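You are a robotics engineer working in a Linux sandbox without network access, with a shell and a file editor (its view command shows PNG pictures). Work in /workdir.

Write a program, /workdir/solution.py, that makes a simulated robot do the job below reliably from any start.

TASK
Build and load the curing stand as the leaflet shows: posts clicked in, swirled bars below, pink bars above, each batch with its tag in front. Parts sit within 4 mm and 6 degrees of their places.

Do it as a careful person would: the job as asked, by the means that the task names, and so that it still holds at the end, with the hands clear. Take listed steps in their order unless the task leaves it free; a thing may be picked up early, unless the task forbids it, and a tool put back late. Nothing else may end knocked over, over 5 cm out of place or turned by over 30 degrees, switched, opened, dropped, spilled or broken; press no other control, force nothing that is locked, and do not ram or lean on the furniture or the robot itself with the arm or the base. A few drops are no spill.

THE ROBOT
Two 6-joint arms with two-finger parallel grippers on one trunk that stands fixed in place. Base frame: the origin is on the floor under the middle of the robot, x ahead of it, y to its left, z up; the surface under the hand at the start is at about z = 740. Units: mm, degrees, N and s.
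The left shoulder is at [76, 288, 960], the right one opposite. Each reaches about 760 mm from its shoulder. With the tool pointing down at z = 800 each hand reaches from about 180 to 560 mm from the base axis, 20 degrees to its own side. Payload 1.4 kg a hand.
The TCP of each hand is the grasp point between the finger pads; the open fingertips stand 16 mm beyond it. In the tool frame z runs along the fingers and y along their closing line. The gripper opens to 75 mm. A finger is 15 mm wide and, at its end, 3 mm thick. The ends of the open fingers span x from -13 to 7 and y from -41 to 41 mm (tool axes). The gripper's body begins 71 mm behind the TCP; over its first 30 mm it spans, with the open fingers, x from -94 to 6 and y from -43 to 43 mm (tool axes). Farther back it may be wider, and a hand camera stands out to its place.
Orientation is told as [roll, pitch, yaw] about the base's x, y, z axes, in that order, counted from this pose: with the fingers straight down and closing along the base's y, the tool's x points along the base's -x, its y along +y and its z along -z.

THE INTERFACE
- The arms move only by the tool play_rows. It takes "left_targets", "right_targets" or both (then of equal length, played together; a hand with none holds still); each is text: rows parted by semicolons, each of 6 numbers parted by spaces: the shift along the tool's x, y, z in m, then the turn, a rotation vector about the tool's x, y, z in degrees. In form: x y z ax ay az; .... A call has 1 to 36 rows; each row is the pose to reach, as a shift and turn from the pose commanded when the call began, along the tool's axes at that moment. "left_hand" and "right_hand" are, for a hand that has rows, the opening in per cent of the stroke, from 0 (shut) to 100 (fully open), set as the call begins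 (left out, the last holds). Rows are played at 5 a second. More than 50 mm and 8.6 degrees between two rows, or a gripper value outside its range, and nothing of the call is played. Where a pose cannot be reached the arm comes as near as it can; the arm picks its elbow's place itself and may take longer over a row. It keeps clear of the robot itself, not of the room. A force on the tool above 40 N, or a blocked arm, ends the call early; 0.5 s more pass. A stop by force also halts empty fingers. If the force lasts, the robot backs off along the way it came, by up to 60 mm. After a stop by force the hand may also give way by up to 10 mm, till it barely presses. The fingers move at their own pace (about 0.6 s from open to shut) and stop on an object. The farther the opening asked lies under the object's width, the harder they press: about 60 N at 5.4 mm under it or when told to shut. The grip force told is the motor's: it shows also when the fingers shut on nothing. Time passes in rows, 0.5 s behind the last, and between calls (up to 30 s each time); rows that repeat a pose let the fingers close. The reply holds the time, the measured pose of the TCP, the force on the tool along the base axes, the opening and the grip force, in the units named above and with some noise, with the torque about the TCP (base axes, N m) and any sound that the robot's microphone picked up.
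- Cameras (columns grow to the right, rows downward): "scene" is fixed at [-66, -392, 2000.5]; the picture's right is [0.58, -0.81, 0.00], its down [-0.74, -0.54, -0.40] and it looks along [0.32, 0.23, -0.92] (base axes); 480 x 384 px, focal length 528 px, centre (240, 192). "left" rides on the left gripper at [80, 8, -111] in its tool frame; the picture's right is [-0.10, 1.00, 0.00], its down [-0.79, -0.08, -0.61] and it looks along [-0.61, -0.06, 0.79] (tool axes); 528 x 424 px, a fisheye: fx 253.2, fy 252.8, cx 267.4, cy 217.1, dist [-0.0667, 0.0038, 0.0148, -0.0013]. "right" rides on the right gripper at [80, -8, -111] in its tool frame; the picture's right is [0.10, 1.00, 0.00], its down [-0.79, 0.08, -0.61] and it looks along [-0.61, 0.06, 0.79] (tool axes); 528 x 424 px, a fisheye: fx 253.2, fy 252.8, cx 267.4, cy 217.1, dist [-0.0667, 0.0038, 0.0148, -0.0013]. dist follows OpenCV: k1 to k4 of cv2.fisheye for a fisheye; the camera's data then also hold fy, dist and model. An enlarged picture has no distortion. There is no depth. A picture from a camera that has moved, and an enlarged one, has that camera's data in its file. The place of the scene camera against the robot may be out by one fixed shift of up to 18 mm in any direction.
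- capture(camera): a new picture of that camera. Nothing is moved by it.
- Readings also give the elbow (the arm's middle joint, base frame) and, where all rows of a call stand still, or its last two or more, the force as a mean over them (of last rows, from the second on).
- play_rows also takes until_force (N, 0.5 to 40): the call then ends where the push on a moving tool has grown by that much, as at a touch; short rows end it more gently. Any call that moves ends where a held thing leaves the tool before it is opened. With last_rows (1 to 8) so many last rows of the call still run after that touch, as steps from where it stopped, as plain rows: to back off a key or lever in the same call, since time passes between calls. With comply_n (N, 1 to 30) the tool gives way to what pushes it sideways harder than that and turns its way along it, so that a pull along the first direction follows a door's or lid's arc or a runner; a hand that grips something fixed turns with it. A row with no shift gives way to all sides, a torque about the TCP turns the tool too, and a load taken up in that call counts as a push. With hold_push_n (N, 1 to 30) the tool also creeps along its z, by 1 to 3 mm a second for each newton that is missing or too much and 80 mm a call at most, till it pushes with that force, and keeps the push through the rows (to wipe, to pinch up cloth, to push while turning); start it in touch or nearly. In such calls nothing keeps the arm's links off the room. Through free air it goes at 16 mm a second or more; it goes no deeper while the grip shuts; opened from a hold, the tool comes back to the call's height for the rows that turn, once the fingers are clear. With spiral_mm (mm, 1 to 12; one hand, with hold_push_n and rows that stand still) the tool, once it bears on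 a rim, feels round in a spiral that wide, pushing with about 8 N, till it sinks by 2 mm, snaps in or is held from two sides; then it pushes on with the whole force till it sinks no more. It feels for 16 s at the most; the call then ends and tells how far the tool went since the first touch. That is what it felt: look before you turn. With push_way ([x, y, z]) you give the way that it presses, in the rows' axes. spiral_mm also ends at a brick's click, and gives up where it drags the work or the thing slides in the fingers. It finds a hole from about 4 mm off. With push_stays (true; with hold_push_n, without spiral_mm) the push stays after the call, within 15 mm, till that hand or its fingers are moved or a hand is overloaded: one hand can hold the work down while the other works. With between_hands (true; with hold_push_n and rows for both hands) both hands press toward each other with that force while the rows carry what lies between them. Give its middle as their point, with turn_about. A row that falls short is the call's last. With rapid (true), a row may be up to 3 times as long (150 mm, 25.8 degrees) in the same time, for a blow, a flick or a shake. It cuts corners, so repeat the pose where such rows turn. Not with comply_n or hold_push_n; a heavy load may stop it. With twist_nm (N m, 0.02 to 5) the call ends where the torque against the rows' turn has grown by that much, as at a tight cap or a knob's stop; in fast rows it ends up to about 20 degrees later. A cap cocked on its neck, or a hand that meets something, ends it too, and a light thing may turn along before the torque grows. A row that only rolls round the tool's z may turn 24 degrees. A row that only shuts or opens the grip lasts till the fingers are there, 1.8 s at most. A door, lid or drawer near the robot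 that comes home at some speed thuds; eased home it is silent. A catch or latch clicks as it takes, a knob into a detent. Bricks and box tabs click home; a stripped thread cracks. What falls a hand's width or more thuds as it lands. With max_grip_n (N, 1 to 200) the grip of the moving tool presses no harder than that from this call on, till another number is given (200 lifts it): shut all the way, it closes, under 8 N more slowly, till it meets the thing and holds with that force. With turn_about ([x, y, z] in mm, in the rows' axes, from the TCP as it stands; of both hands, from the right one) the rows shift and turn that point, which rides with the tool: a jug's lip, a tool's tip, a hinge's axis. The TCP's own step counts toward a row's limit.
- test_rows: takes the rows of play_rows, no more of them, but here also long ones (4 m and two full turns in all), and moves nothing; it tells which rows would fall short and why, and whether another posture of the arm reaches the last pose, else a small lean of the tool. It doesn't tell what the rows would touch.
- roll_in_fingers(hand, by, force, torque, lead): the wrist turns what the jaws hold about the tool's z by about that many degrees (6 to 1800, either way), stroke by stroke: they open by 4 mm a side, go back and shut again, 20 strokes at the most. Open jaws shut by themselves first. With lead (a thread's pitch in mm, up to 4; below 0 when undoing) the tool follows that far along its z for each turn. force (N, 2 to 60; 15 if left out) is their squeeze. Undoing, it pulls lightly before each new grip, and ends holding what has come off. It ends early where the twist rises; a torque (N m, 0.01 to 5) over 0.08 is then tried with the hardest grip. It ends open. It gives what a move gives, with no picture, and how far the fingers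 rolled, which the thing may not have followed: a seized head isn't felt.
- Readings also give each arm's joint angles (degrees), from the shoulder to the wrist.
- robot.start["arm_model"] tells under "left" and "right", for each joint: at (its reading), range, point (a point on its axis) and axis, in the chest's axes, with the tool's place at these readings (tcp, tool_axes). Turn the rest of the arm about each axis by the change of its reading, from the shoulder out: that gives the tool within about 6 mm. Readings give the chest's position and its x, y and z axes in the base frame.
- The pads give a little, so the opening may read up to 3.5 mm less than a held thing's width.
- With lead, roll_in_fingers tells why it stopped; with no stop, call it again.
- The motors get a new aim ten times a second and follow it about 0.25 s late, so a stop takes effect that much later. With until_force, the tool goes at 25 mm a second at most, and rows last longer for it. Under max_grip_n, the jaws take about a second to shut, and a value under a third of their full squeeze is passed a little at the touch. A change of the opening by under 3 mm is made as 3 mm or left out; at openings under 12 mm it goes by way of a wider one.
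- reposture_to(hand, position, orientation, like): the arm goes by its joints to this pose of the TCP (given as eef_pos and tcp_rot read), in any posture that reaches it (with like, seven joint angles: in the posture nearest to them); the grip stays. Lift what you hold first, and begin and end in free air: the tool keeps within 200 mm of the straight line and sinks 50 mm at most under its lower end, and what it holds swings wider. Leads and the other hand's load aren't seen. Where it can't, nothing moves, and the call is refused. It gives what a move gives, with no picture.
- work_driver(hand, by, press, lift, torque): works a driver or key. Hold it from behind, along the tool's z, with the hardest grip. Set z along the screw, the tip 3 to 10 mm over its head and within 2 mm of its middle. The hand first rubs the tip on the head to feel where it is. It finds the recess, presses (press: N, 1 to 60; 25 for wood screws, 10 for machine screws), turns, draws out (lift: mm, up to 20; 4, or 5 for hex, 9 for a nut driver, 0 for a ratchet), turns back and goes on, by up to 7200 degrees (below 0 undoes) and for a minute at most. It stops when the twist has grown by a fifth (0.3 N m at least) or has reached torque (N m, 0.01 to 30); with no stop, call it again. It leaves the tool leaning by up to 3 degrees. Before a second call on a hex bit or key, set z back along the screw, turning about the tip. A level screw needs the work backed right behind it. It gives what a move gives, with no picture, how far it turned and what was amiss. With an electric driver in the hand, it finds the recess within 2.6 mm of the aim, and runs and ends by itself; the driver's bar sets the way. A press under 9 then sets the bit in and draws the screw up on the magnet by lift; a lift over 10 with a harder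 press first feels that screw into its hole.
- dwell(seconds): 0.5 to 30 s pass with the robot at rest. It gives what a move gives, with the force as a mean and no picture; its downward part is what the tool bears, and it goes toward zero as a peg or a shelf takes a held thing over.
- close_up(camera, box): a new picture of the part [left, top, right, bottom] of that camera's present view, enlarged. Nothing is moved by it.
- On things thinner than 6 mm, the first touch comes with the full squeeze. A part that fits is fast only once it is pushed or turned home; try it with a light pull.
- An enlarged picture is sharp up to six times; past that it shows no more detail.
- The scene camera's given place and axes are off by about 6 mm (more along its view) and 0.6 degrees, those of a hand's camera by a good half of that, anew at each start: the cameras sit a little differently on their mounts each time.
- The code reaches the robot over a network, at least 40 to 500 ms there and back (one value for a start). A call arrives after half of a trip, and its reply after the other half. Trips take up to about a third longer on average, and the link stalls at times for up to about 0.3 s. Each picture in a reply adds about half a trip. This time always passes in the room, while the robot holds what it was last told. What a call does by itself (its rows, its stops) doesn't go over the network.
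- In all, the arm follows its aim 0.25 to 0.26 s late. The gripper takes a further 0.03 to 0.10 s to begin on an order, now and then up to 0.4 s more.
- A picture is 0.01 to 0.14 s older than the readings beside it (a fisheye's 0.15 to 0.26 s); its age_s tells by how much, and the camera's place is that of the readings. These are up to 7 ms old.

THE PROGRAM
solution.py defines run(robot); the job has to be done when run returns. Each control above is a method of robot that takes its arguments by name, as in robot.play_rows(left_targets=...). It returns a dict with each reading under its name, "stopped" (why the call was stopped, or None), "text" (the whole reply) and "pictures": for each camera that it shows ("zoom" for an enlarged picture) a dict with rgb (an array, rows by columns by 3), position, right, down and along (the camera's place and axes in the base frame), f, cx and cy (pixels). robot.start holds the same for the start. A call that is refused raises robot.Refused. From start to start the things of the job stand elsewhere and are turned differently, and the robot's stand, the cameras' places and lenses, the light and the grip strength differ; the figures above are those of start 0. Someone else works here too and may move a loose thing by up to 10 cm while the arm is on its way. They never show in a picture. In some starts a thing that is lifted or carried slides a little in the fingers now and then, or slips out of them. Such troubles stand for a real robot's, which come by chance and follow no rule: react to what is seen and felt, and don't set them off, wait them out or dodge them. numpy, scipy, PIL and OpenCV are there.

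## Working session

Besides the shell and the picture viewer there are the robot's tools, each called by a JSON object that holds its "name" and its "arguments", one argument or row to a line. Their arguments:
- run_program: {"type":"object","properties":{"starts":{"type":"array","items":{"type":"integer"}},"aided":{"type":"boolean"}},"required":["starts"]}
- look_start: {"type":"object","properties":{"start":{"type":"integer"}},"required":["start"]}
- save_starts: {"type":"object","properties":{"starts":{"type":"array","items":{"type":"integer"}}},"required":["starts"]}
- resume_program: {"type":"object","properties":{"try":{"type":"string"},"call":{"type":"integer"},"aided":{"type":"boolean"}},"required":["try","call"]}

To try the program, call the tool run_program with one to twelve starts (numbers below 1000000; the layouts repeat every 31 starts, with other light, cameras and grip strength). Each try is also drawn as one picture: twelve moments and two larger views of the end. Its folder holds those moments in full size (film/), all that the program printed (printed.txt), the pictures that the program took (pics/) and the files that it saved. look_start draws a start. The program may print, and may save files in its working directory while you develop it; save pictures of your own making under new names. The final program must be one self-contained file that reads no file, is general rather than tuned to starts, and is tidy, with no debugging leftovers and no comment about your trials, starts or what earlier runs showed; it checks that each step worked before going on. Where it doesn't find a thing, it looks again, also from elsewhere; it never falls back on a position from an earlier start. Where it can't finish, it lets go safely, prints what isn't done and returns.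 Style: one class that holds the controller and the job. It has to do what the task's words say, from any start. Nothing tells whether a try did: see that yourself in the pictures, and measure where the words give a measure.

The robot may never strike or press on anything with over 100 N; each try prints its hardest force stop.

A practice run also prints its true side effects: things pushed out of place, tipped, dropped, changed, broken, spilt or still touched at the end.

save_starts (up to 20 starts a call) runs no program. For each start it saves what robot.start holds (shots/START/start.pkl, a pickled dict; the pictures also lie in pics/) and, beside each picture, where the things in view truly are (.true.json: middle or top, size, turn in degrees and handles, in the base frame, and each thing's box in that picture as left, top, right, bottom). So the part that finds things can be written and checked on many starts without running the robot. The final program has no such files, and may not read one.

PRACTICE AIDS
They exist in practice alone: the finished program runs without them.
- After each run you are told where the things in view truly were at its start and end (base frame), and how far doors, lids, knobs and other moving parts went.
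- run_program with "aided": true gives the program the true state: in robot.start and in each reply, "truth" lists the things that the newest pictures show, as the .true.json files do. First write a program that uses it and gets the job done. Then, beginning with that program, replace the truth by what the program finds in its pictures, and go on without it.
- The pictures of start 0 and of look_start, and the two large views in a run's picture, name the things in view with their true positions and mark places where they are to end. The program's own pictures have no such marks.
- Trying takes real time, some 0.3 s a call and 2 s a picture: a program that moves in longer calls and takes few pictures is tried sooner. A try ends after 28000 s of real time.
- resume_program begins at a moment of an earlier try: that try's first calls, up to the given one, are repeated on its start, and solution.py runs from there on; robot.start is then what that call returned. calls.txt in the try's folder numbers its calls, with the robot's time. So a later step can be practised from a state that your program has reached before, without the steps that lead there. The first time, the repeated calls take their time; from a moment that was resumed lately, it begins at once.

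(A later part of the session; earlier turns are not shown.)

```bash
cd /workdir && cat parts/f_job.py
```

```text
    # ------------------------------------------------------------ planning a transfer

    def grasps(self, part, goal, awkward):
        """Ways to hold a part, the likeliest first; awkward ones (1 or 2) are off its middle, by the fingertips or steep.

        Each gives the hand, the part's turn at the pick and at the goal (it looks the same either way),
        the tool's pose in the part's frame, and how far the tool leans sideways at the pick."""
        def grasp(tilt, shift=(0, 0, 0), yaw=0):
            R = tool_turn(yaw, tilt)
            return pose(np.array([0, 0, part.style.height]) + shift - R @ PAD, R)

        def bearing(hand, T):
            return np.degrees(np.arctan2(*(T[:3, 3] - shoulder(hand))[1::-1])) - heading(T)

        hands = sorted(SIDE, key=lambda hand: -SIDE[hand] * (part.T[1, 3] + goal[1, 3]))
        if part.kind == 'post':
            swings = (0, 25, -25, 50, -50)
            return [(hand, bearing(hand, part.T) + a, bearing(hand, goal) + b, grasp(tilt), 0)
                    for tilt, hand, b, a in product((43, 50) if awkward else (15, 22, 29, 36), hands, swings, swings)]
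        if part.kind == 'green shelf':
            return [(hand, 0, 0, grasp(tilt, (0, 48 * SIDE[hand] if awkward else 0, 0)), 0)
                    for tilt, hand in product((10, 5, 15, 0, 20, -5), hands)]
        if part.style is FACE_STYLE:
            return [(hand, 0, 0, grasp(tilt, (0, -15, 0), 90), -lean) for lean, tilt, hand in
                    product((15, 18) if awkward else (0, 3, 6, 9, 12), (35, 40, 10, 0) if awkward == 2 else (25, 20, 30), hands)]
        if 'tag' in part.kind:
            return [(hand, 0, 0, grasp(tilt), lean) for lean, tilt, hand in
                    product((3, -3, 9, -9) if awkward else (0, 6, -6), (20, 25, 15, 30, 35, 40), hands)]
        shifts = [(x, 0, 9 * bool(awkward)) for x in (0, -20, 20, -31, 31)[:1 + 2 * awkward]]
        leans = (17, -17, 21, -21) if awkward == 2 else (0, 7, -7, 14, -14)
        return [(hand, flip, 0, grasp(tilt, shift), lean) for lean, shift, tilt, hand, flip in
                product(leans, shifts, (10, 20, 0, 28, -10, 35), hands, (0, 180))]

    def suits(self, plan, spare):
        """Whether the arm reaches both ends of a plan, and the fingers fit there, with that much to spare."""
        hand, style = plan.hand, plan.part.style
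        pick, place = plan.part.T @ plan.taking, plan.base.T @ plan.seat @ plan.grasp
        entry = plan.base.T @ self.mouth(plan.part.kind, plan.seat) @ plan.grasp
        if not all(self.reaches(hand, tool, margin + spare) for tool, margin in (
                (pick, 2), (place, 4), (entry, 3), (raised(pick, style.clear), -1), (raised(entry, 15), 1))):
            return False
        itself, points = solids([(plan.part.T, BOXES[plan.part.kind])]), hand_points(plan.opening)
        tips = points[points[:, 2] > 12] if plan.brushing else points
        return (all(gap(apply(raised(pick, z), tips), itself) >= min(2.2 + spare / 3, 3.8, style.room) for z in (0, 10, 20))
                and all(self.clearance(hand, raised(T, z), hand_points(opening), plan.others, max(spare - style.room, 0)) >= min(spare, style.room)
                        for T, opening in ((pick, plan.opening), (place, style.width + 8), (entry, style.width)) for z in (0, 15, 30)))

    def plan(self, parts, base, *seats):
        """A way to bring one of the parts to one of the seats on the base, with room to spare if there is any; else None."""
        demands = (8, 0), (5, 0), (2.5, 0), (4, 1), (2, 1), (2, 2), (0.5, 0), (0.5, 1), (0.5, 2)
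        for (spare, awkward), part, seat in product(demands, parts, seats):
            style, others, brushing = part.style, self.obstacles(part), awkward == 2 and 'bar' in part.kind
            for hand, turn, end_turn, grasp, lean in self.grasps(part, base.T @ seat, awkward):
                pad = apply(grasp, PAD)
                pivot = pad - (0, 0, 14 * brushing)
                leaning = nudged(pose(pivot), np.r_[0, 0, 0, lean * np.cross(grasp[:3, 1], [0, 0, 1])]) @ pose(-pivot)
                plan = Bag(hand=hand, part=part, base=base, seat=seat @ pose(R=rz(end_turn)), turn=pose(R=rz(turn)), grasp=grasp,
                           taking=pose(R=rz(turn)) @ leaning @ grasp, spare=spare, others=others, brushing=brushing)
                ends = part.T @ plan.taking, base.T @ plan.seat @ grasp
                if any(joint_margin(joints(hand, T)) < -12 for T in ends) or any(np.allclose(plan.taking, T) for T in part.failed):
                    continue
                for plan.opening in style.width + np.array([16, 13, 10, 8, 20]):
                    if self.suits(plan, spare):
                        if self.route(hand, *(raised(T, style.depth + 10) for T in ends), self.loaded_hand(part, inv(grasp)), others):
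                            self.note('plan', part.kind, part.number, hand, 'turn', turn, end_turn, 'tilt', np.degrees(np.arcsin(grasp[:3, 2] @ np.cross(grasp[:3, 1], [0, 0, 1]))), 'lean', lean, 'at', pad, 'open', plan.opening, 'spare', spare)
                            return plan
                        break
        return None

    # ------------------------------------------------------------ taking and setting parts

    def follow(self, view, part):
        """Refits a part that stands where it was last seen; False if it is not there."""
        if part.number < len(self.marks):
            return view.support.get(part.kind, 0) > 0.7
        fits = []
        for wide in (1, 3):
            T, support = self.fit([view], part, part.T, part.style.spread * wide)
            self.note('follow', part.kind, part.number, offset(part.T, T), support)
            fits.append((support - 0.02 * (wide - 1), T))
            if support > 0.8:
                break
        support, T = max(fits, key=lambda fit: fit[0])
        if support > PROOF[part.kind]:
            self.set_at(part, part.base, T)
        return support > PROOF[part.kind]

    def approach(self, plan):
        """Looks at the part from just above it; False if the plan no longer suits what is seen."""
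        hand, part, style = plan.hand, plan.part, plan.part.style
        self.travel(hand, raised(part.T @ plan.taking, style.clear), plan.opening)
        view = self.look(hand)
        if not self.follow(view, part):
            part.failed.append(plan.taking)
            raise Trouble('the %s is not where it was' % part.kind, part)
        for other in self.parts:
            if other is not part and other.T is not None and other.base is self.table and np.linalg.norm(offset(other.T, part.T)[:3]) < 90:
                self.follow(view, other)
        plan.others = self.obstacles(part)
        return np.linalg.norm(offset(view.tool, raised(part.T @ plan.taking, style.clear))[:3]) < 12 and self.suits(plan, 0.6 * min(plan.spare, 5))

    def check_grip(self, view, part, hanging):
        """Refits the held part: as a rule it has hardly moved; else it has turned or, if it hangs free, slid down."""
        play, start, best = part.style.play, view.tool @ part.grip, 0.5
        wide = np.maximum(3 * play, (4, 0, 0, 0, 6, 0))
        for slide, spread, enough in ((0, play, 1), (6, play, 0.88), (12, play, 0.88), (0, wide, 0.6), (10, wide, 0.6)):
            if best < enough and (hanging or not slide):
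                T, support = self.fit([view], part, raised(start, -slide), spread, apply(view.tool, PAD))
                if support > best + 0.07:
                    self.note('grip', part.kind, offset(start, T), support)
                    part.grip, best = inv(view.tool) @ T, support

    def sight(self, view, part, base, hanging=False):
        """Measures the held part and its base in one view; gives the base's pose as the tool's readings would have it."""
        view.tool = self.true_pose(part.hand)
        self.check_grip(view, part, hanging)
        under = self.fit([view], base, base.T, (1.5, 1.5, 2, 0.3, 0.3, 0.3))[0]
        if part.style.narrow:
            close, play = self.enlarged(view, self.foot(part)), part.style.play.clip(0, (0.3, 0.3, 0.3, 0.3, 1, 0.3))
            T, support = self.fit([close], part, view.tool @ part.grip, play, apply(view.tool, PAD))
            for rise in (2.3, -2.3) * ('tag' in part.kind and support < 0.8):       # its two top edges are easily mixed up
                other, share = self.fit([close], part, raised(view.tool @ part.grip, rise), play * [1, 1, 1, 1, 3, 1], apply(view.tool, PAD))
                T, support = (other, share) if share > support + 0.1 else (T, support)
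            under = self.fit([close], base, under, (0.3, 0.3, 0.03, 0.01, 0.01, 0.02))[0]
            self.note('close', offset(view.tool @ part.grip, T), offset(base.T, under)[:3], support)
            self.zoomed(close, part, T, base, under)
            part.grip = inv(view.tool) @ T
        return under

    def zoomed(self, *a):
        pass

    def foot(self, part):
        return apply(self.true_pose(part.hand) @ part.grip, (0, 0, -part.style.foot))

    def take(self, plan):
        hand, part, style, aside = plan.hand, plan.part, plan.part.style, np.zeros(3)

        def pick(height=0.0):
            return raised(part.T @ plan.taking, height)

        for _ in range(3):
            self.trim(hand, pose(aside) @ pick(style.clear), 1.5 * GRASP_SLACK)
            self.glide(hand, [raised(self.true_pose(hand), pick()[2, 3] - self.true_pose(hand)[2, 3])], 15)
            miss, across = offset(pick(), self.true_pose(hand)), unit(pick()[:3, 1] * [1, 1, 0])
            if miss[2] < 9:
                break
            self.note('BLOCKED', miss)
            aside = across * np.clip((aside - 0.6 * miss[:3]) @ across, -3, 3)
            self.glide(hand, [pose(aside) @ pick(style.clear)], 15)
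        else:
            part.failed.append(plan.taking)
            raise Trouble('the fingers do not pass the %s' % part.kind, part)
        self.trim(hand, pick(), GRASP_SLACK, pulses=5)
        self.note('at grasp', offset(pick(), self.true_pose(hand)))
        step = offset(inv(plan.taking) @ plan.turn, inv(self.true_pose(hand)) @ part.T @ plan.turn) * [1, 0, 1, 0, 1, 0]
        self.set_fingers(hand, 0, style.force)
        self.note('closed', self.opening(hand), self.reply[hand + '_grip_force'])
        excess, drawn = self.opening(hand) - style.width, False
        if 'bar' in part.kind and part.base is self.table and (-4 if plan.brushing else 1) < excess < 8:
            drawn = self.draw_out(plan)
        if drawn or not 0.5 * style.width < self.opening(hand) < style.width + (1 if 'bar' in part.kind else 2):
            part.failed.append(plan.taking)
            self.set_fingers(hand, plan.opening)
            self.glide(hand, [pick(style.clear)], 15)
            raise Trouble('the fingers have no good hold of the %s' % part.kind, part)
        plan.source, from_table, part.origin = pick(), part.base is self.table, (part.base, part.seat)
        part.hand, part.grip, part.base, part.done = hand, nudged(inv(plan.grasp), step), None, False
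        if part.kind == 'swirled bar':
            view = self.look(hand)
            if from_table:
                self.find_foot(view, part)
            self.learn_stripes(view, part)
        self.glide(hand, [raised(plan.source, style.depth + 10)], 8)

    def draw_out(self, plan):
        """Shifts a bar that leaning fingers pinch askew away from the trunk, to where it can be taken squarely."""
        hand, bar, start = plan.hand, plan.part, self.true_pose(plan.hand)
        carried = np.r_[self.loaded_hand(bar, inv(start) @ bar.T), hand_points(plan.opening)]
        far = next((x for x in (30, 22, 15, 10) if gap(apply(pose((x, 0, 8)) @ start, carried), plan.others) > 4), 0)
        self.glide(hand, [pose(step) @ start for step in ((0, 0, 3), (far, 0, 3), (far, 0, 0))], 8)
        self.set_at(bar, self.table, pose((far, 0, 0)) @ bar.T)
        self.note('drawn', far, self.opening(hand))
        return far > 0

    def hover(self, part, mouth):
        """The tool's pose from which the shoulder alone would swing the held part down to a pose."""
        return self.swung(part.hand, mouth @ inv(part.grip), HOVER)

    @staticmethod
    def mouth(kind, seat):
        """Where a part enters its seat; a post leans, so that the hole's rim guides the edge of its peg."""
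        style = STYLES[kind]
        if kind == 'post':
            return seat @ pose((-POST_SHORT, 0, 0), ry(POST_LEAN)) @ pose((0, 0, style.foot))
        return raised(seat, style.depth)

    def line_up(self, part, base, mouth, slack):
        """Steers the held part, by sight, over the mouth of its seat."""
        hand = part.hand
        for k in range(6):
            view = self.look(hand)
            if view.support.get(base.kind, 0) < 0.5:
                raise Trouble('the %s is not where it was' % base.kind, base)
            hover = self.hover(part, self.sight(view, part, base, True) @ mouth)
            tip = apply(part.grip, (0, 0, -part.style.foot))
            miss = self.misses(hand, self.read_pose(hand, hover), tip, True)[0]
            self.note('miss', miss)
            if k and (np.abs(miss) < 1.3 * slack).all():
                return
            if np.linalg.norm(miss * [1, 1, 0.5, 2, 2, 2]) > 12:
                self.travel(hand, raised(hover, 6))
            else:
                self.trim(hand, hover, slack, tip, True)

    def miss(self, part, T):
        """How far the held part is from a pose by the readings."""
        return offset(T, self.true_pose(part.hand) @ part.grip)

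    def land(self, part, base, mouth):
        """Swings the lined-up part down and says whether it has entered.

        Resting on the rim it is at a known height, which shows how far its distance from the camera was misjudged."""
        hand, before = part.hand, np.inf
        for _ in range(3):
            self.swing(hand, min(-7 - self.miss(part, base.T @ mouth)[2], -5))
            view = self.capture(hand)
            under = self.sight(view, part, base)
            miss = self.miss(part, under @ mouth)
            flex = miss[2] - self.miss(part, base.T @ mouth)[2]
            self.note('in', self.miss(part, base.T @ mouth), 'seen', miss, self.reply[hand + '_wrist_force'])
            if miss[2] < -3:
                return np.abs(miss[3:5]).max() < 5 and np.abs(miss[:2]).max() < (3 if part.style.narrow else 6)
            if flex > (0.8 if part.style.narrow else 1.6) or before - 0.7 < miss[2] < 1:
                ray = self.foot(part) - (view.tool @ view.mount)[:3, 3]
                if part.style.narrow and miss[2] < 7:
                    part.grip = inv(view.tool) @ pose(-ray * miss[2] / ray[2]) @ view.tool @ part.grip
                break
            before = miss[2]
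        return False

    def feel_in(self, post, place):
        """Lands the leaning post, slides it on till its peg catches in the hole and rights it; says whether it has sunk in."""
        hand = post.hand
        for _ in range(3):
            height = self.foot(post)[2] - place[2, 3]
            if height < 0.3:
                break
            self.swing(hand, -4 - height)
        q, start, ahead = self.angles(hand), self.foot(post), place[:3, 0]
        way = unit(ahead @ self.misses(hand, self.reading(hand), apply(post.grip, (0, 0, -PEG_DOWN)), False)[1][:3, 3:5])
        leads = [friction(q) * np.r_[0, 1, 0, way + 1.2 * rock * way[::-1] * [1, -1], 0] for rock in (0, 1, 1, -1, -1, 0)]
        for force in (1.0, 1.5, 2.0, 2.5, 3.0):
            self.play(hand, [self.aim_for(hand, q, lead, force * ahead - [0, 0, 3]) for lead in leads])
            self.note('slid', force, apply(inv(place), start), (self.foot(post) - start) @ place[:3, :3])
            if (self.foot(post) - start) @ ahead > 2.5:
                break
        upright = pose(self.foot(post) + [0, 0, PEG_DOWN - 3], place[:3, :3])
        self.glide(hand, [upright @ inv(post.grip)], 2.5, push=0.5 * ahead - [0, 0, 5])
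        miss = self.miss(post, self.sight(self.capture(hand), post, self.bottom) @ inv(self.bottom.T) @ place)
        self.note('in', self.miss(post, place), 'seen', miss, self.reply[hand + '_wrist_force'])
        return miss[2] < PEG_DOWN - 4 and np.linalg.norm(miss[:2]) < 5

    def click_home(self, post, place):
        """Presses a post that stands in its hole, ever harder, till it clicks."""
        hand = post.hand
        self.glide(hand, [place @ inv(post.grip)], 6)
        self.note('down', self.miss(post, place), self.reply[hand + '_wrist_force'])
        q, force = self.angles(hand), 0
        for more in (10, 17, 21, 25, 29, 33):
            pressed = self.press(hand, q, np.r_[np.linspace(force, more, 4)[1:], more, more])
            force, clicked = more, 'snap' in self.reply['text']
            self.note('press', force, self.miss(post, place), self.reply[hand + '_wrist_force'], clicked)
            if clicked or not pressed:
                break
        if pressed:
            self.press(hand, self.angles(hand), np.linspace(force, 0, 6)[1:])
        return clicked

    def put(self, part, base, seat):
        """Lands the held part lightly on its seat, time and again and ever farther from the middle, until it goes in."""
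        hand, style, mouth = part.hand, part.style, self.mouth(part.kind, seat)
        self.travel(hand, raised(self.hover(part, base.T @ mouth), 6))
        outward = unit((seat[:3, 3] - apply(inv(base.T), shoulder(hand)))[:2])
        for aside in SEARCH * style.stride + style.ahead * outward:
            self.line_up(part, base, pose((*aside, 0)) @ mouth, style.slack)
            if part.kind == 'post':
                if self.feel_in(part, base.T @ seat) and self.click_home(part, base.T @ seat):
                    return
            elif self.land(part, base, mouth) and self.lower(part, base, seat):
                return
            height = self.miss(part, base.T @ mouth)[2]
            if height < -4 or part.kind == 'post':
                self.glide(hand, [raised(self.true_pose(hand), HOVER + 4 - height)], 10)
            else:
                self.swing(hand, max(HOVER + 2 - height, 5))
        raise Trouble('the %s does not go in' % part.kind)

    def stand(self, tag, seat):
        """Sets a tag down between the barely open fingers, and rights it with them till it is seen to stand by itself."""
        hand = tag.hand
        self.travel(hand, raised(self.table.T @ seat, 16) @ inv(tag.grip))
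        for height in (8, 1.5):
            self.look(hand)
            self.trim(hand, raised(self.table.T @ seat, height) @ inv(tag.grip), np.array([4, 4, 1.5, 0.7, 0.7, 3]), pulses=6)
        self.note('stand', self.miss(tag, self.table.T @ seat), self.reply[hand + '_wrist_force'])
        for _ in range(6):
            self.set_fingers(hand, CAGE)
            self.play(hand, [self.aim[hand]] * 3)
            view = self.capture(hand)
            close = self.enlarged(view, self.foot(tag))
            T, support = self.fit([close], tag, view.tool @ tag.grip, (1, 1, 1.5, 0.5, 2, 0.5), self.foot(tag))
            self.note('cage', self.opening(hand), offset(view.tool @ tag.grip, T), np.degrees(T[2, 0]), support)
            if support > 0.7 and abs(T[2, 0]) < np.radians(1.3):
                return
            self.set_fingers(hand, 0)
        raise Trouble('the %s does not stand' % tag.kind)

    def lower(self, part, base, seat):
        """Lowers a part that has entered its seat and says whether it has reached the bottom."""
        hand = part.hand
        for beyond in (2, 7):
            self.glide(hand, [raised(base.T @ seat, -beyond) @ inv(part.grip)], 6)
            self.note('down', self.miss(part, base.T @ seat), self.reply[hand + '_wrist_force'])
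            if self.miss(part, base.T @ seat)[2] < 1.5:
                break
        miss = self.miss(part, self.sight(self.capture(hand), part, base) @ seat)
        self.note('seen', miss)
        return self.sits(part.kind, miss)

    @staticmethod
    def sits(kind, miss):
        """Whether a part that misses its seat by so much is down in it at every corner."""
        rise = miss[2] + np.radians(np.abs(miss[3:5])) @ BOXES[kind][:, 1, 1::-1].max(0)
        return -3.5 < miss[2] and rise < 3.5 and np.linalg.norm(miss[:2]) < 4 and np.abs(miss[3:]).max() < 5

    def let_go(self, part, base, seat):
        """Opens the fingers, draws back and sees whether the part sits in its place."""
        hand, style = part.hand, part.style
        if base is self.table:
            T = inv(base.T) @ self.true_pose(hand) @ part.grip
            seat = pose((*T[:2, 3], seat[2, 3]), rz(heading(T)))
        part.hand = part.stripes = None
        self.set_in(part, base, seat)
        self.set_fingers(hand, style.width + (22 if base is self.table else 9))
        if part is self.green:
            self.doubt(part, 5 * LYING, afresh=True)
        self.doubt(self.bottom, LYING)
        self.glide(hand, [raised(self.true_pose(hand), style.clear)], 12)
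        view = self.look(hand)
        if part.kind != 'post':
            self.check_seat(view, part)
        part.done = base is not self.table

    def check_seat(self, view, part):
        """Raises Trouble unless the part is seen in its seat; another pose has to fit clearly better to be believed."""
        fits = [self.fit([view], part, part.T, spread) for spread in ((1, 1, 0.5, 0.5, 1, 1), (2, 2, 4, 4, 4, 3))]
        T, support = max(fits, key=lambda fit: fit[1] + 0.2 * self.sits(part.kind, offset(part.T, fit[0])))
        self.note('result', part.kind, offset(part.T, T), support)
        if support < PROOF[part.kind] - 0.1:
            raise Trouble('the %s is not seen in its place' % part.kind, part)
        if not self.sits(part.kind, offset(part.T, T)):
            self.set_at(part, part.base, T)
            raise Trouble('the %s sits badly' % part.kind)

    def transfer(self, planner):
        """Carries out what the planner proposes, asking it anew where a close look shows things otherwise."""
        if not self.held(self.task.hand):
            for k in range(5):
                plan = planner()
                if plan is None:
                    raise Trouble('no arm reaches')
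                self.task = plan
                if k == 0:
                    self.checkpoint(plan.part.kind.replace(' ', '_'))
                if self.approach(plan):
                    break
            self.take(plan)
        part, base, seat = self.task.part, self.task.base, self.task.seat
        if base is self.table:
            self.stand(part, seat)
        else:
            self.put(part, base, seat)
        self.let_go(part, base, seat)

    # ------------------------------------------------------------ the leaflet's steps

    def next_bar(self, shelf, kind):
        """Fills the pockets from the far end; a pocket beyond the first arm's reach is served by way of a nearer one."""
        seats, bars = [pose((0, y, POCKET_FLOOR + BAR[2])) for y in POCKETS], self.of_kind(kind)
        loose = sorted((bar for bar in bars if not bar.done), key=lambda bar: (bar.base is not shelf, bar.T[0, 3]))
        filled = {np.abs(POCKETS - bar.seat[1, 3]).argmin(): bar for bar in bars if bar.done}
        side = 1 if kind == BATCH['left'] else -1
        empty = sorted((k for k in range(6) if k not in filled), key=lambda k: side * k)
        passing = [bar for k, bar in filled.items() if side * k > side * empty[0]]
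        plan = self.plan(passing + loose, shelf, seats[empty[0]])
        for k in empty[1:]:
            plan = plan or self.plan(loose, shelf, seats[k])
        return plan

    def next_post(self):
        posts = self.of_kind('post')
        x, y = HOLES[sum(post.done for post in posts)]
        loose = sorted((post for post in posts if not post.done), key=lambda post: (post.base is self.rack, -y * post.T[1, 3]))
        return self.plan(loose, self.bottom, pose((x, y, SHELF_TOP)))

    def aside(self, tag):
        """A plan to stand a tag on the table: where the swirled bars were, or else beyond the pink ones."""
        def spots(xs, ys, yaws):
            return [pose((x, self.bottom.T[1, 3] + y, TABLE + TAG[2]), rz(yaw)) for y, x, yaw in product(ys, xs, yaws)]

        obstacles, room = self.obstacles(tag), lattice((-25, -35, 0), (25, 35, 30), 10)
        beyond = sorted(spots(range(355, 480, 20), range(-380, -345, 5), (-90,)), key=lambda T: -gap(apply(T, room), obstacles, 40.0))
        return self.plan([tag], self.table, *(inv(self.table.T) @ T for T in spots((325,), (245,), (0,)) + beyond[:3]))

    def fill(self, kind, planner, finished=lambda part: part.done):
        troubles = 0
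        while not all(finished(part) for part in self.parts if part.kind == kind):
            try:
                self.transfer(planner)
            except Trouble as trouble:
                self.note('TROUBLE', trouble)
                self.checkpoint('trouble')
                troubles += 1
                if troubles > 7:
                    raise
                self.recover(trouble.missing)

    def recover(self, missing):
        """Draws the working hand up, and looks for what has gone missing."""
        hand, tool = self.task.hand, self.true_pose(self.task.hand)
        rise = next((z for z in (45, 30, 15) if tool[2, 3] + z < 960 and self.reaches(hand, raised(tool, z), 2)), 0)
        self.glide(hand, [raised(tool, rise)], 12)
        if missing is None:
            self.look(hand)
        elif missing.number < len(self.marks):
            self.refind_mark(missing, hand)
        else:
            self.refind_part(missing, hand)

    def give_up(self):
        """Sets what is held down where it came from, and takes the hands away."""
        hand, part = self.task.hand, self.held(self.task.hand)
        if part:
            with suppress(Trouble):
                self.travel(hand, raised(self.task.source, part.style.depth + 10))
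                self.glide(hand, [self.task.source], 8)
            part.hand = None
            self.set_fingers(hand, part.style.width + 12)
            self.glide(hand, [raised(self.true_pose(hand), part.style.clear)], 12)
        self.rest()

    def rest(self):
        for hand in SIDE:
            self.travel(hand, REST[hand])

    def checkpoint(self, name):
        pass

    def build(self):
        bottom, green, slot = self.bottom, self.green, pose((SLOT_X, 0, SLOT_FLOOR + TAG[2]))
        swirl_tag, rose_tag = self.of_kind('swirl tag'), self.of_kind('rose tag')
        self.fill('swirled bar', lambda: self.next_bar(bottom, 'swirled bar'))
        self.fill('swirl tag', lambda: self.plan(swirl_tag, bottom, slot))
        # The built stand bars the way to the rack, so the rose tag waits on the table for its turn.
        rose_tag[0].style = FACE_STYLE
        self.fill('rose tag', lambda: self.aside(rose_tag[0]), lambda tag: tag.base is self.table)
        rose_tag[0].style = TAG_STYLE
        self.fill('post', self.next_post)
        self.fill('green shelf', lambda: self.plan([green], bottom, pose((0, 0, SHELF_TOP + POST_BODY))))
        self.fill('pink bar', lambda: self.next_bar(green, 'pink bar'))
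        self.fill('rose tag', lambda: self.plan(rose_tag, green, slot))
        self.rest()

    def work(self):
        try:
            self.survey()
            self.build()
        except (Trouble, self.robot.Refused) as trouble:
            self.note('GIVEUP', trouble)
            undone = Counter(PARTS) - Counter(part.kind for part in self.parts if part.done)
            print('Stopped because %s. Not in place: %s.' % (trouble, ', '.join('%s (%d)' % item for item in undone.items()) or 'nothing'))
            with suppress(Trouble, self.robot.Refused):
                self.give_up()
        else:
            print('The stand is built and loaded.')


def run(robot):
    Job(robot).work()
```

```bash
cd /workdir && cat dev.py whole.py stress.py ld.py fb.py mkres.sh lg.sh ed.py build.sh; ls
```

```text
"""development wrapper: logs, overlays, checkpoints"""
import pickle,glob,time,os,traceback
import numpy as np
np.set_printoptions(precision=2,suppress=True,linewidth=220)
import core
from core import *
LOG=open('log.txt','w')
class Proxy:
    def __init__(s,r): s._r=r; s.n=0; s.start=r.start; s.Refused=r.Refused; s.truth=None
    def __getattr__(s,k):
        f=getattr(s._r,k)
        def g(**kw):
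            s.n+=1; r=f(**kw)
            if 'truth' in r: s.truth=r['truth']
            return r
        return g
def fmt(x):
    if isinstance(x,dict): return ' '.join(f'{k[0]}{fmt(v)}' for k,v in x.items())
    if isinstance(x,(float,np.floating)): return '%.2f'%x
    if isinstance(x,(np.ndarray,list,tuple)):
        try: return '['+' '.join('%.1f'%v if abs(v)>=3 else '%.2f'%v for v in np.ravel(x))+']'
        except Exception: return str(x)
    return str(x)
def draw(j,v,sc=2,extra=()):
    im=np.clip(v.image[:,:,::-1],0,255).astype(np.uint8); im=cv2.resize(im,None,fx=sc,fy=sc,interpolation=cv2.INTER_CUBIC)
    for p,T in [(p,j.pose_in(v,p)) for p in j.parts if p.T is not None]+list(extra):
        rows=j.showing(v,p,T)
        if not len(rows): continue
        w=borne_out(j.scan(v,rows,T,2)[0])
        for u,ww in zip(pixels_of(v,apply(T,rows[:,:3])),w):
            x,y=((u+.5)*sc).astype(int); im[max(y-1,0):y+1,max(x-1,0):x+1]=(255,0,0) if ww>.4 else (0,0,255)
    return im
class Dev(Job):
    def __init__(s,robot):
        s.pend=None; s.rec=[]
        super().__init__(Proxy(robot))
    def note(s,*w): print(s.robot.n,'%.0f'%s.reply['t'],*[fmt(x) for x in w],file=LOG,flush=True)
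    def flush(s):
        if s.pend is not None:
            v,n=s.pend; s.pend=None
            cv2.imwrite('o%04d.jpg'%n,draw(s,v))
            rec=dict(vars(v)); rec['lens']={k:x for k,x in v.lens.items() if k!='rgb'}; rec['image']=np.clip(v.image,0,255).astype(np.uint8)
            pickle.dump((rec,s.snapshot()),open('v%04d.pkl'%n,'wb'))
    def view_from(s,h,pic):
        s.flush(); v=super().view_from(h,pic); s.pend=(v,s.robot.n); return v
    def play(s,*a,**k):
        s.flush(); return super().play(*a,**k)
    def register(s,v,g=None):
        pre=s.true_pose(v.hand,v.read); super().register(v,g); s.note('look',v.hand,v.tool[:3,3],'jump',offset(pre,v.tool),v.support)
    def snapshot(s):
        d={k:v for k,v in vars(s).items() if k not in('robot','pend','rec')}; d['reply']={k:v for k,v in s.reply.items() if k!='pictures'}; return d
    def checkpoint(s,name):
        s.flush(); pickle.dump(s.snapshot(),open('ck%04d_%s.pkl'%(s.robot.n,name),'wb')); s.note('CHECKPOINT',name)
    @classmethod
    def restore(cls,robot,path):
        s=cls.__new__(cls); vars(s).update(pickle.load(open(path,'rb'))); s.pend=None; s.robot=Proxy(robot); s.defaults(); s.robot.n=int(os.path.basename(path)[2:6]); return s
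    def zoomed(s,v,part,T,base,under):
        im=np.clip(v.image[:,:,::-1],0,255).astype(np.uint8).copy()
        for p,X in ((part,T),(base,under))[:2-(base is s.table)]:
            rows=s.showing(v,p,X)
            if len(rows):
                for u,w in zip(pixels_of(v,apply(X,rows[:,:3])),borne_out(s.scan(v,rows,X,2)[0])): im[int(u[1]+.5),int(u[0]+.5)]=(255,255,0) if w>.4 else (0,0,255)
        cv2.imwrite('z%04d.png'%s.robot.n,im)
        rec=dict(vars(v)); rec['lens']={k:x for k,x in v.lens.items() if k!='rgb'}; rec['image']=np.clip(v.image,0,255).astype(np.uint8); rec['partT']=T; rec['under']=under
        pickle.dump((rec,s.snapshot()),open('v%04d.pkl'%s.robot.n,'wb'))
    def pulsed(s,h,q,step,pulse): s.note('  pulse',step,s.angles(h)-q)
    def defaults(s):
        for p in s.parts: vars(p).setdefault('failed',[]); vars(p).setdefault('origin',None)
        for k,v in dict(aim_doubt={hand: 4*LOST_AIM for hand in SIDE},stickiness={hand: np.array([0.15, 0.05, 0, 0, 0, 0]) for hand in SIDE}).items():
            if not hasattr(s,k): setattr(s,k,v)
def guarded(j,f):
    try: f()
    except Exception: traceback.print_exc(file=LOG); LOG.flush(); print(traceback.format_exc().split('\n')[-2][-150:])
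    j.flush(); j.checkpoint('end')
import sys; sys.path.insert(0,'/workdir')
from dev import *
def run(robot):
    j=Dev(robot); guarded(j,j.work)
import sys; sys.path.insert(0,'/workdir')
from dev import *
class X(Dev):
    def tr(s,name):
        t=[x for x in (s.robot.truth or []) if 'tag' in x['name']]
        p=s.of_kind('rose tag')[0]; T=s.true_pose(p.hand)@p.grip if p.hand else p.T
        if t:
            x=min(t,key=lambda x:np.linalg.norm(np.array(x['centre'])-T[:3,3]))
            s.note('TRUTH',name,x['centre'],'tilt',x['tilt'],x['foot_top_z'],'believed',T[:3,3],'pitch',np.degrees(np.arcsin(T[2,0])),'roll',np.degrees(np.arcsin(T[2,1])))
    def stand(s,part,seat):
        super().stand(part,seat); s.tr('held')
    def let_go(s,part,base,seat):
        try: super().let_go(part,base,seat)
        finally:
            if base is s.table: s.tr('free')
    def fool(s,part,step):
        s.note('FOOL',part.kind,part.number,step)
        if part.number<3: part.T=nudged(part.T,np.array(step,float))
        else: s.set_at(part,part.base,nudged(part.T,np.array(step,float)))
    def build(s):
        bottom, green, slot = s.bottom, s.green, pose((SLOT_X, 0, SLOT_FLOOR + TAG[2]))
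        swirl_tag, rose_tag = s.of_kind('swirl tag'), s.of_kind('rose tag')
        s.fill('swirled bar', lambda: s.next_bar(bottom, 'swirled bar'))
        s.fill('swirl tag', lambda: s.plan(swirl_tag, bottom, slot))
        tag=rose_tag[0]; tag.style=FACE_STYLE
        s.fill('rose tag', lambda: s.aside(tag), lambda tag: tag.base is s.table)
        tag.style=TAG_STYLE
        s.fill('post', s.next_post)
        s.fool(green,(10,-55 if green.T[1,3]>0 else 55,0,0,0,8))
        s.fill('green shelf', lambda: s.plan([green], bottom, pose((0, 0, SHELF_TOP + POST_BODY))))
        s.fill('pink bar', lambda: s.next_bar(green, 'pink bar'), lambda p: sum(b.done for b in s.of_kind('pink bar'))>=5)
        b=[b for b in s.of_kind('pink bar') if not b.done][0]
        s.fool(b,(-70 if b.T[0,3]>350 else 70,-10,0,0,0,-15))
        s.fill('pink bar', lambda: s.next_bar(green, 'pink bar'))
        s.fool(tag,(40,20,0,0,0,10))
        s.fill('rose tag', lambda: s.plan(rose_tag, green, slot))
        s.rest()
def run(robot):
    j=X(robot); guarded(j,j.work)
import sys,pickle; sys.path.insert(0,'/workdir')
import numpy as np,cv2,core
from core import *
np.set_printoptions(precision=2,suppress=True,linewidth=200)
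def load(run,n):
    rec,snap=pickle.load(open('/workdir/runs/%s/v%04d.pkl'%(run,int(n)),'rb')); v=Bag(**rec); v.image=v.image.astype(np.float32)
    j=Job.__new__(Job); vars(j).update(snap); return j,v
import sys,pickle,time; sys.path.insert(0,'/workdir')
from ld import *
def ck(p):
    j=Job.__new__(Job); vars(j).update(pickle.load(open('/workdir/runs/'+p+'.pkl','rb'))); [vars(p).setdefault('failed',[]) for p in j.parts]; return j
if __name__=='__main__':
  for p,kind in (('039_start99/ck0664_trouble','pink bar'),('039_start95/ck0164_swirled_bar','swirled bar')):
    j=ck(p); log=[]; j.note=lambda *w: log.append(w)
    bar=[b for b in j.of_kind(kind) if not b.done][0]; T0=bar.T.copy(); print(p,T0[:3,3],heading(T0))
    for h in SIDE: print(h,offset(j.read_pose(h,pose(T0[:3,3],DOWN)),pose(T0[:3,3],DOWN)))
    for yaw in (-110,-90,-70):
        out=[]
        for x in (173,177,181,186):
            j.set_at(bar,j.table,pose((x,*T0[1:3,3]),rz(yaw))); t=time.time()
            pl=j.next_bar(j.green if kind=='pink bar' else j.bottom,kind)
            w=log[-1] if pl else None
            out.append('%d:'%x+('%s t%.0f l%d %s o%d s%.1f'%(w[3][0],w[8],w[10],w[12].round(),w[14],w[16]) if pl else 'NONE')+' (%.0fs)'%(time.time()-t))
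        print(yaw,' | '.join(out),flush=True)
#!/bin/sh
# mkres.sh CKPATH 'python statement using j' : writes a resume wrapper as solution.py
cat > solution.py <<EOF
import sys; sys.path.insert(0,'/workdir')
from dev import *
def run(robot):
    j=Dev.restore(robot,'/workdir/runs/$1.pkl')
    def go():
        $2
    guarded(j,go)
EOF
#!/bin/sh
# lg.sh run [from] [to] : compact log
awk -v a=${2:-0} -v b=${3:-99999} '($1~/^[0-9]+$/) && $1>=a && $1<=b' $1/log.txt | grep -v -E "${X:- glide | pulse | look |CHECKPOINT}" | sed -e 's/\([ [-]\)0\.\([0-9]\)/\1.\2/g' | cut -c1-${W:-200}
def sub(path,a,b,cnt=1):
    path='/workdir/parts/'+path
    s=open(path).read(); assert s.count(a)>=1,(path,a); open(path,'w').write(s.replace(a,b) if cnt==0 else s.replace(a,b,cnt))
def between(path,a,b,new):
    path='/workdir/parts/'+path
    s=open(path).read(); i=s.index(a); k=s.index(b,i) if b else len(s); open(path,'w').write(s[:i]+new+s[k:])
A,B,C,D,E,F='a_geometry.py b_models.py c_seeing.py d_moving.py e_job.py f_job.py'.split()
cat /workdir/parts/*.py > /workdir/core.py
__pycache__
an1.py
an2.py
an3.py
arr.py
build.sh
chk.py
core.py
core_run031.py
core_run033.py
core_run039.py
core_run042.py
crop.py
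ctl0.py
desc.py
dev.py
dry.py
dry.sh
dry2.py
dry3.py
dry4.py
dry5.py
ds.py
e14.py
e15.py
e16.py
e17.py
e18.py
ed.py
exp1.py
exp2.py
exp3.py
exp4.py
fb.py
fo.py
fo2.py
front.py
ft.py
gc.py
gs.py
kin.py
ld.py
leans.py
lg.sh
lib0.py
ln.py
log.txt
log6.pkl
mkres.sh
mont.py
off.py
parts
parts_bak1
parts_bak2
parts_bak3
parts_bak4
parts_bak5
parts_bak6
pics
pk.py
posts_only.py
probe.py
pulses.pkl
rows.py
runs
seen.py
shots
sl.py
solution.py
st.py
start0
stress.py
sups.py
t1.py
t10.py
t11.py
t12.py
t13.py
t14.py
t2.py
t3.py
t4.py
t5.py
t6.py
t7.py
t8.py
t9.py
tg.py
tg2.py
tg3.py
v
v1.py
v10.py
v11.py
v2.py
v3.py
v4.py
v5.py
v6.py
v7.py
v8.py
v9.py
vis0.py
w1.py
w2.py
w3.py
whole.py
z1.py
zc.py
```

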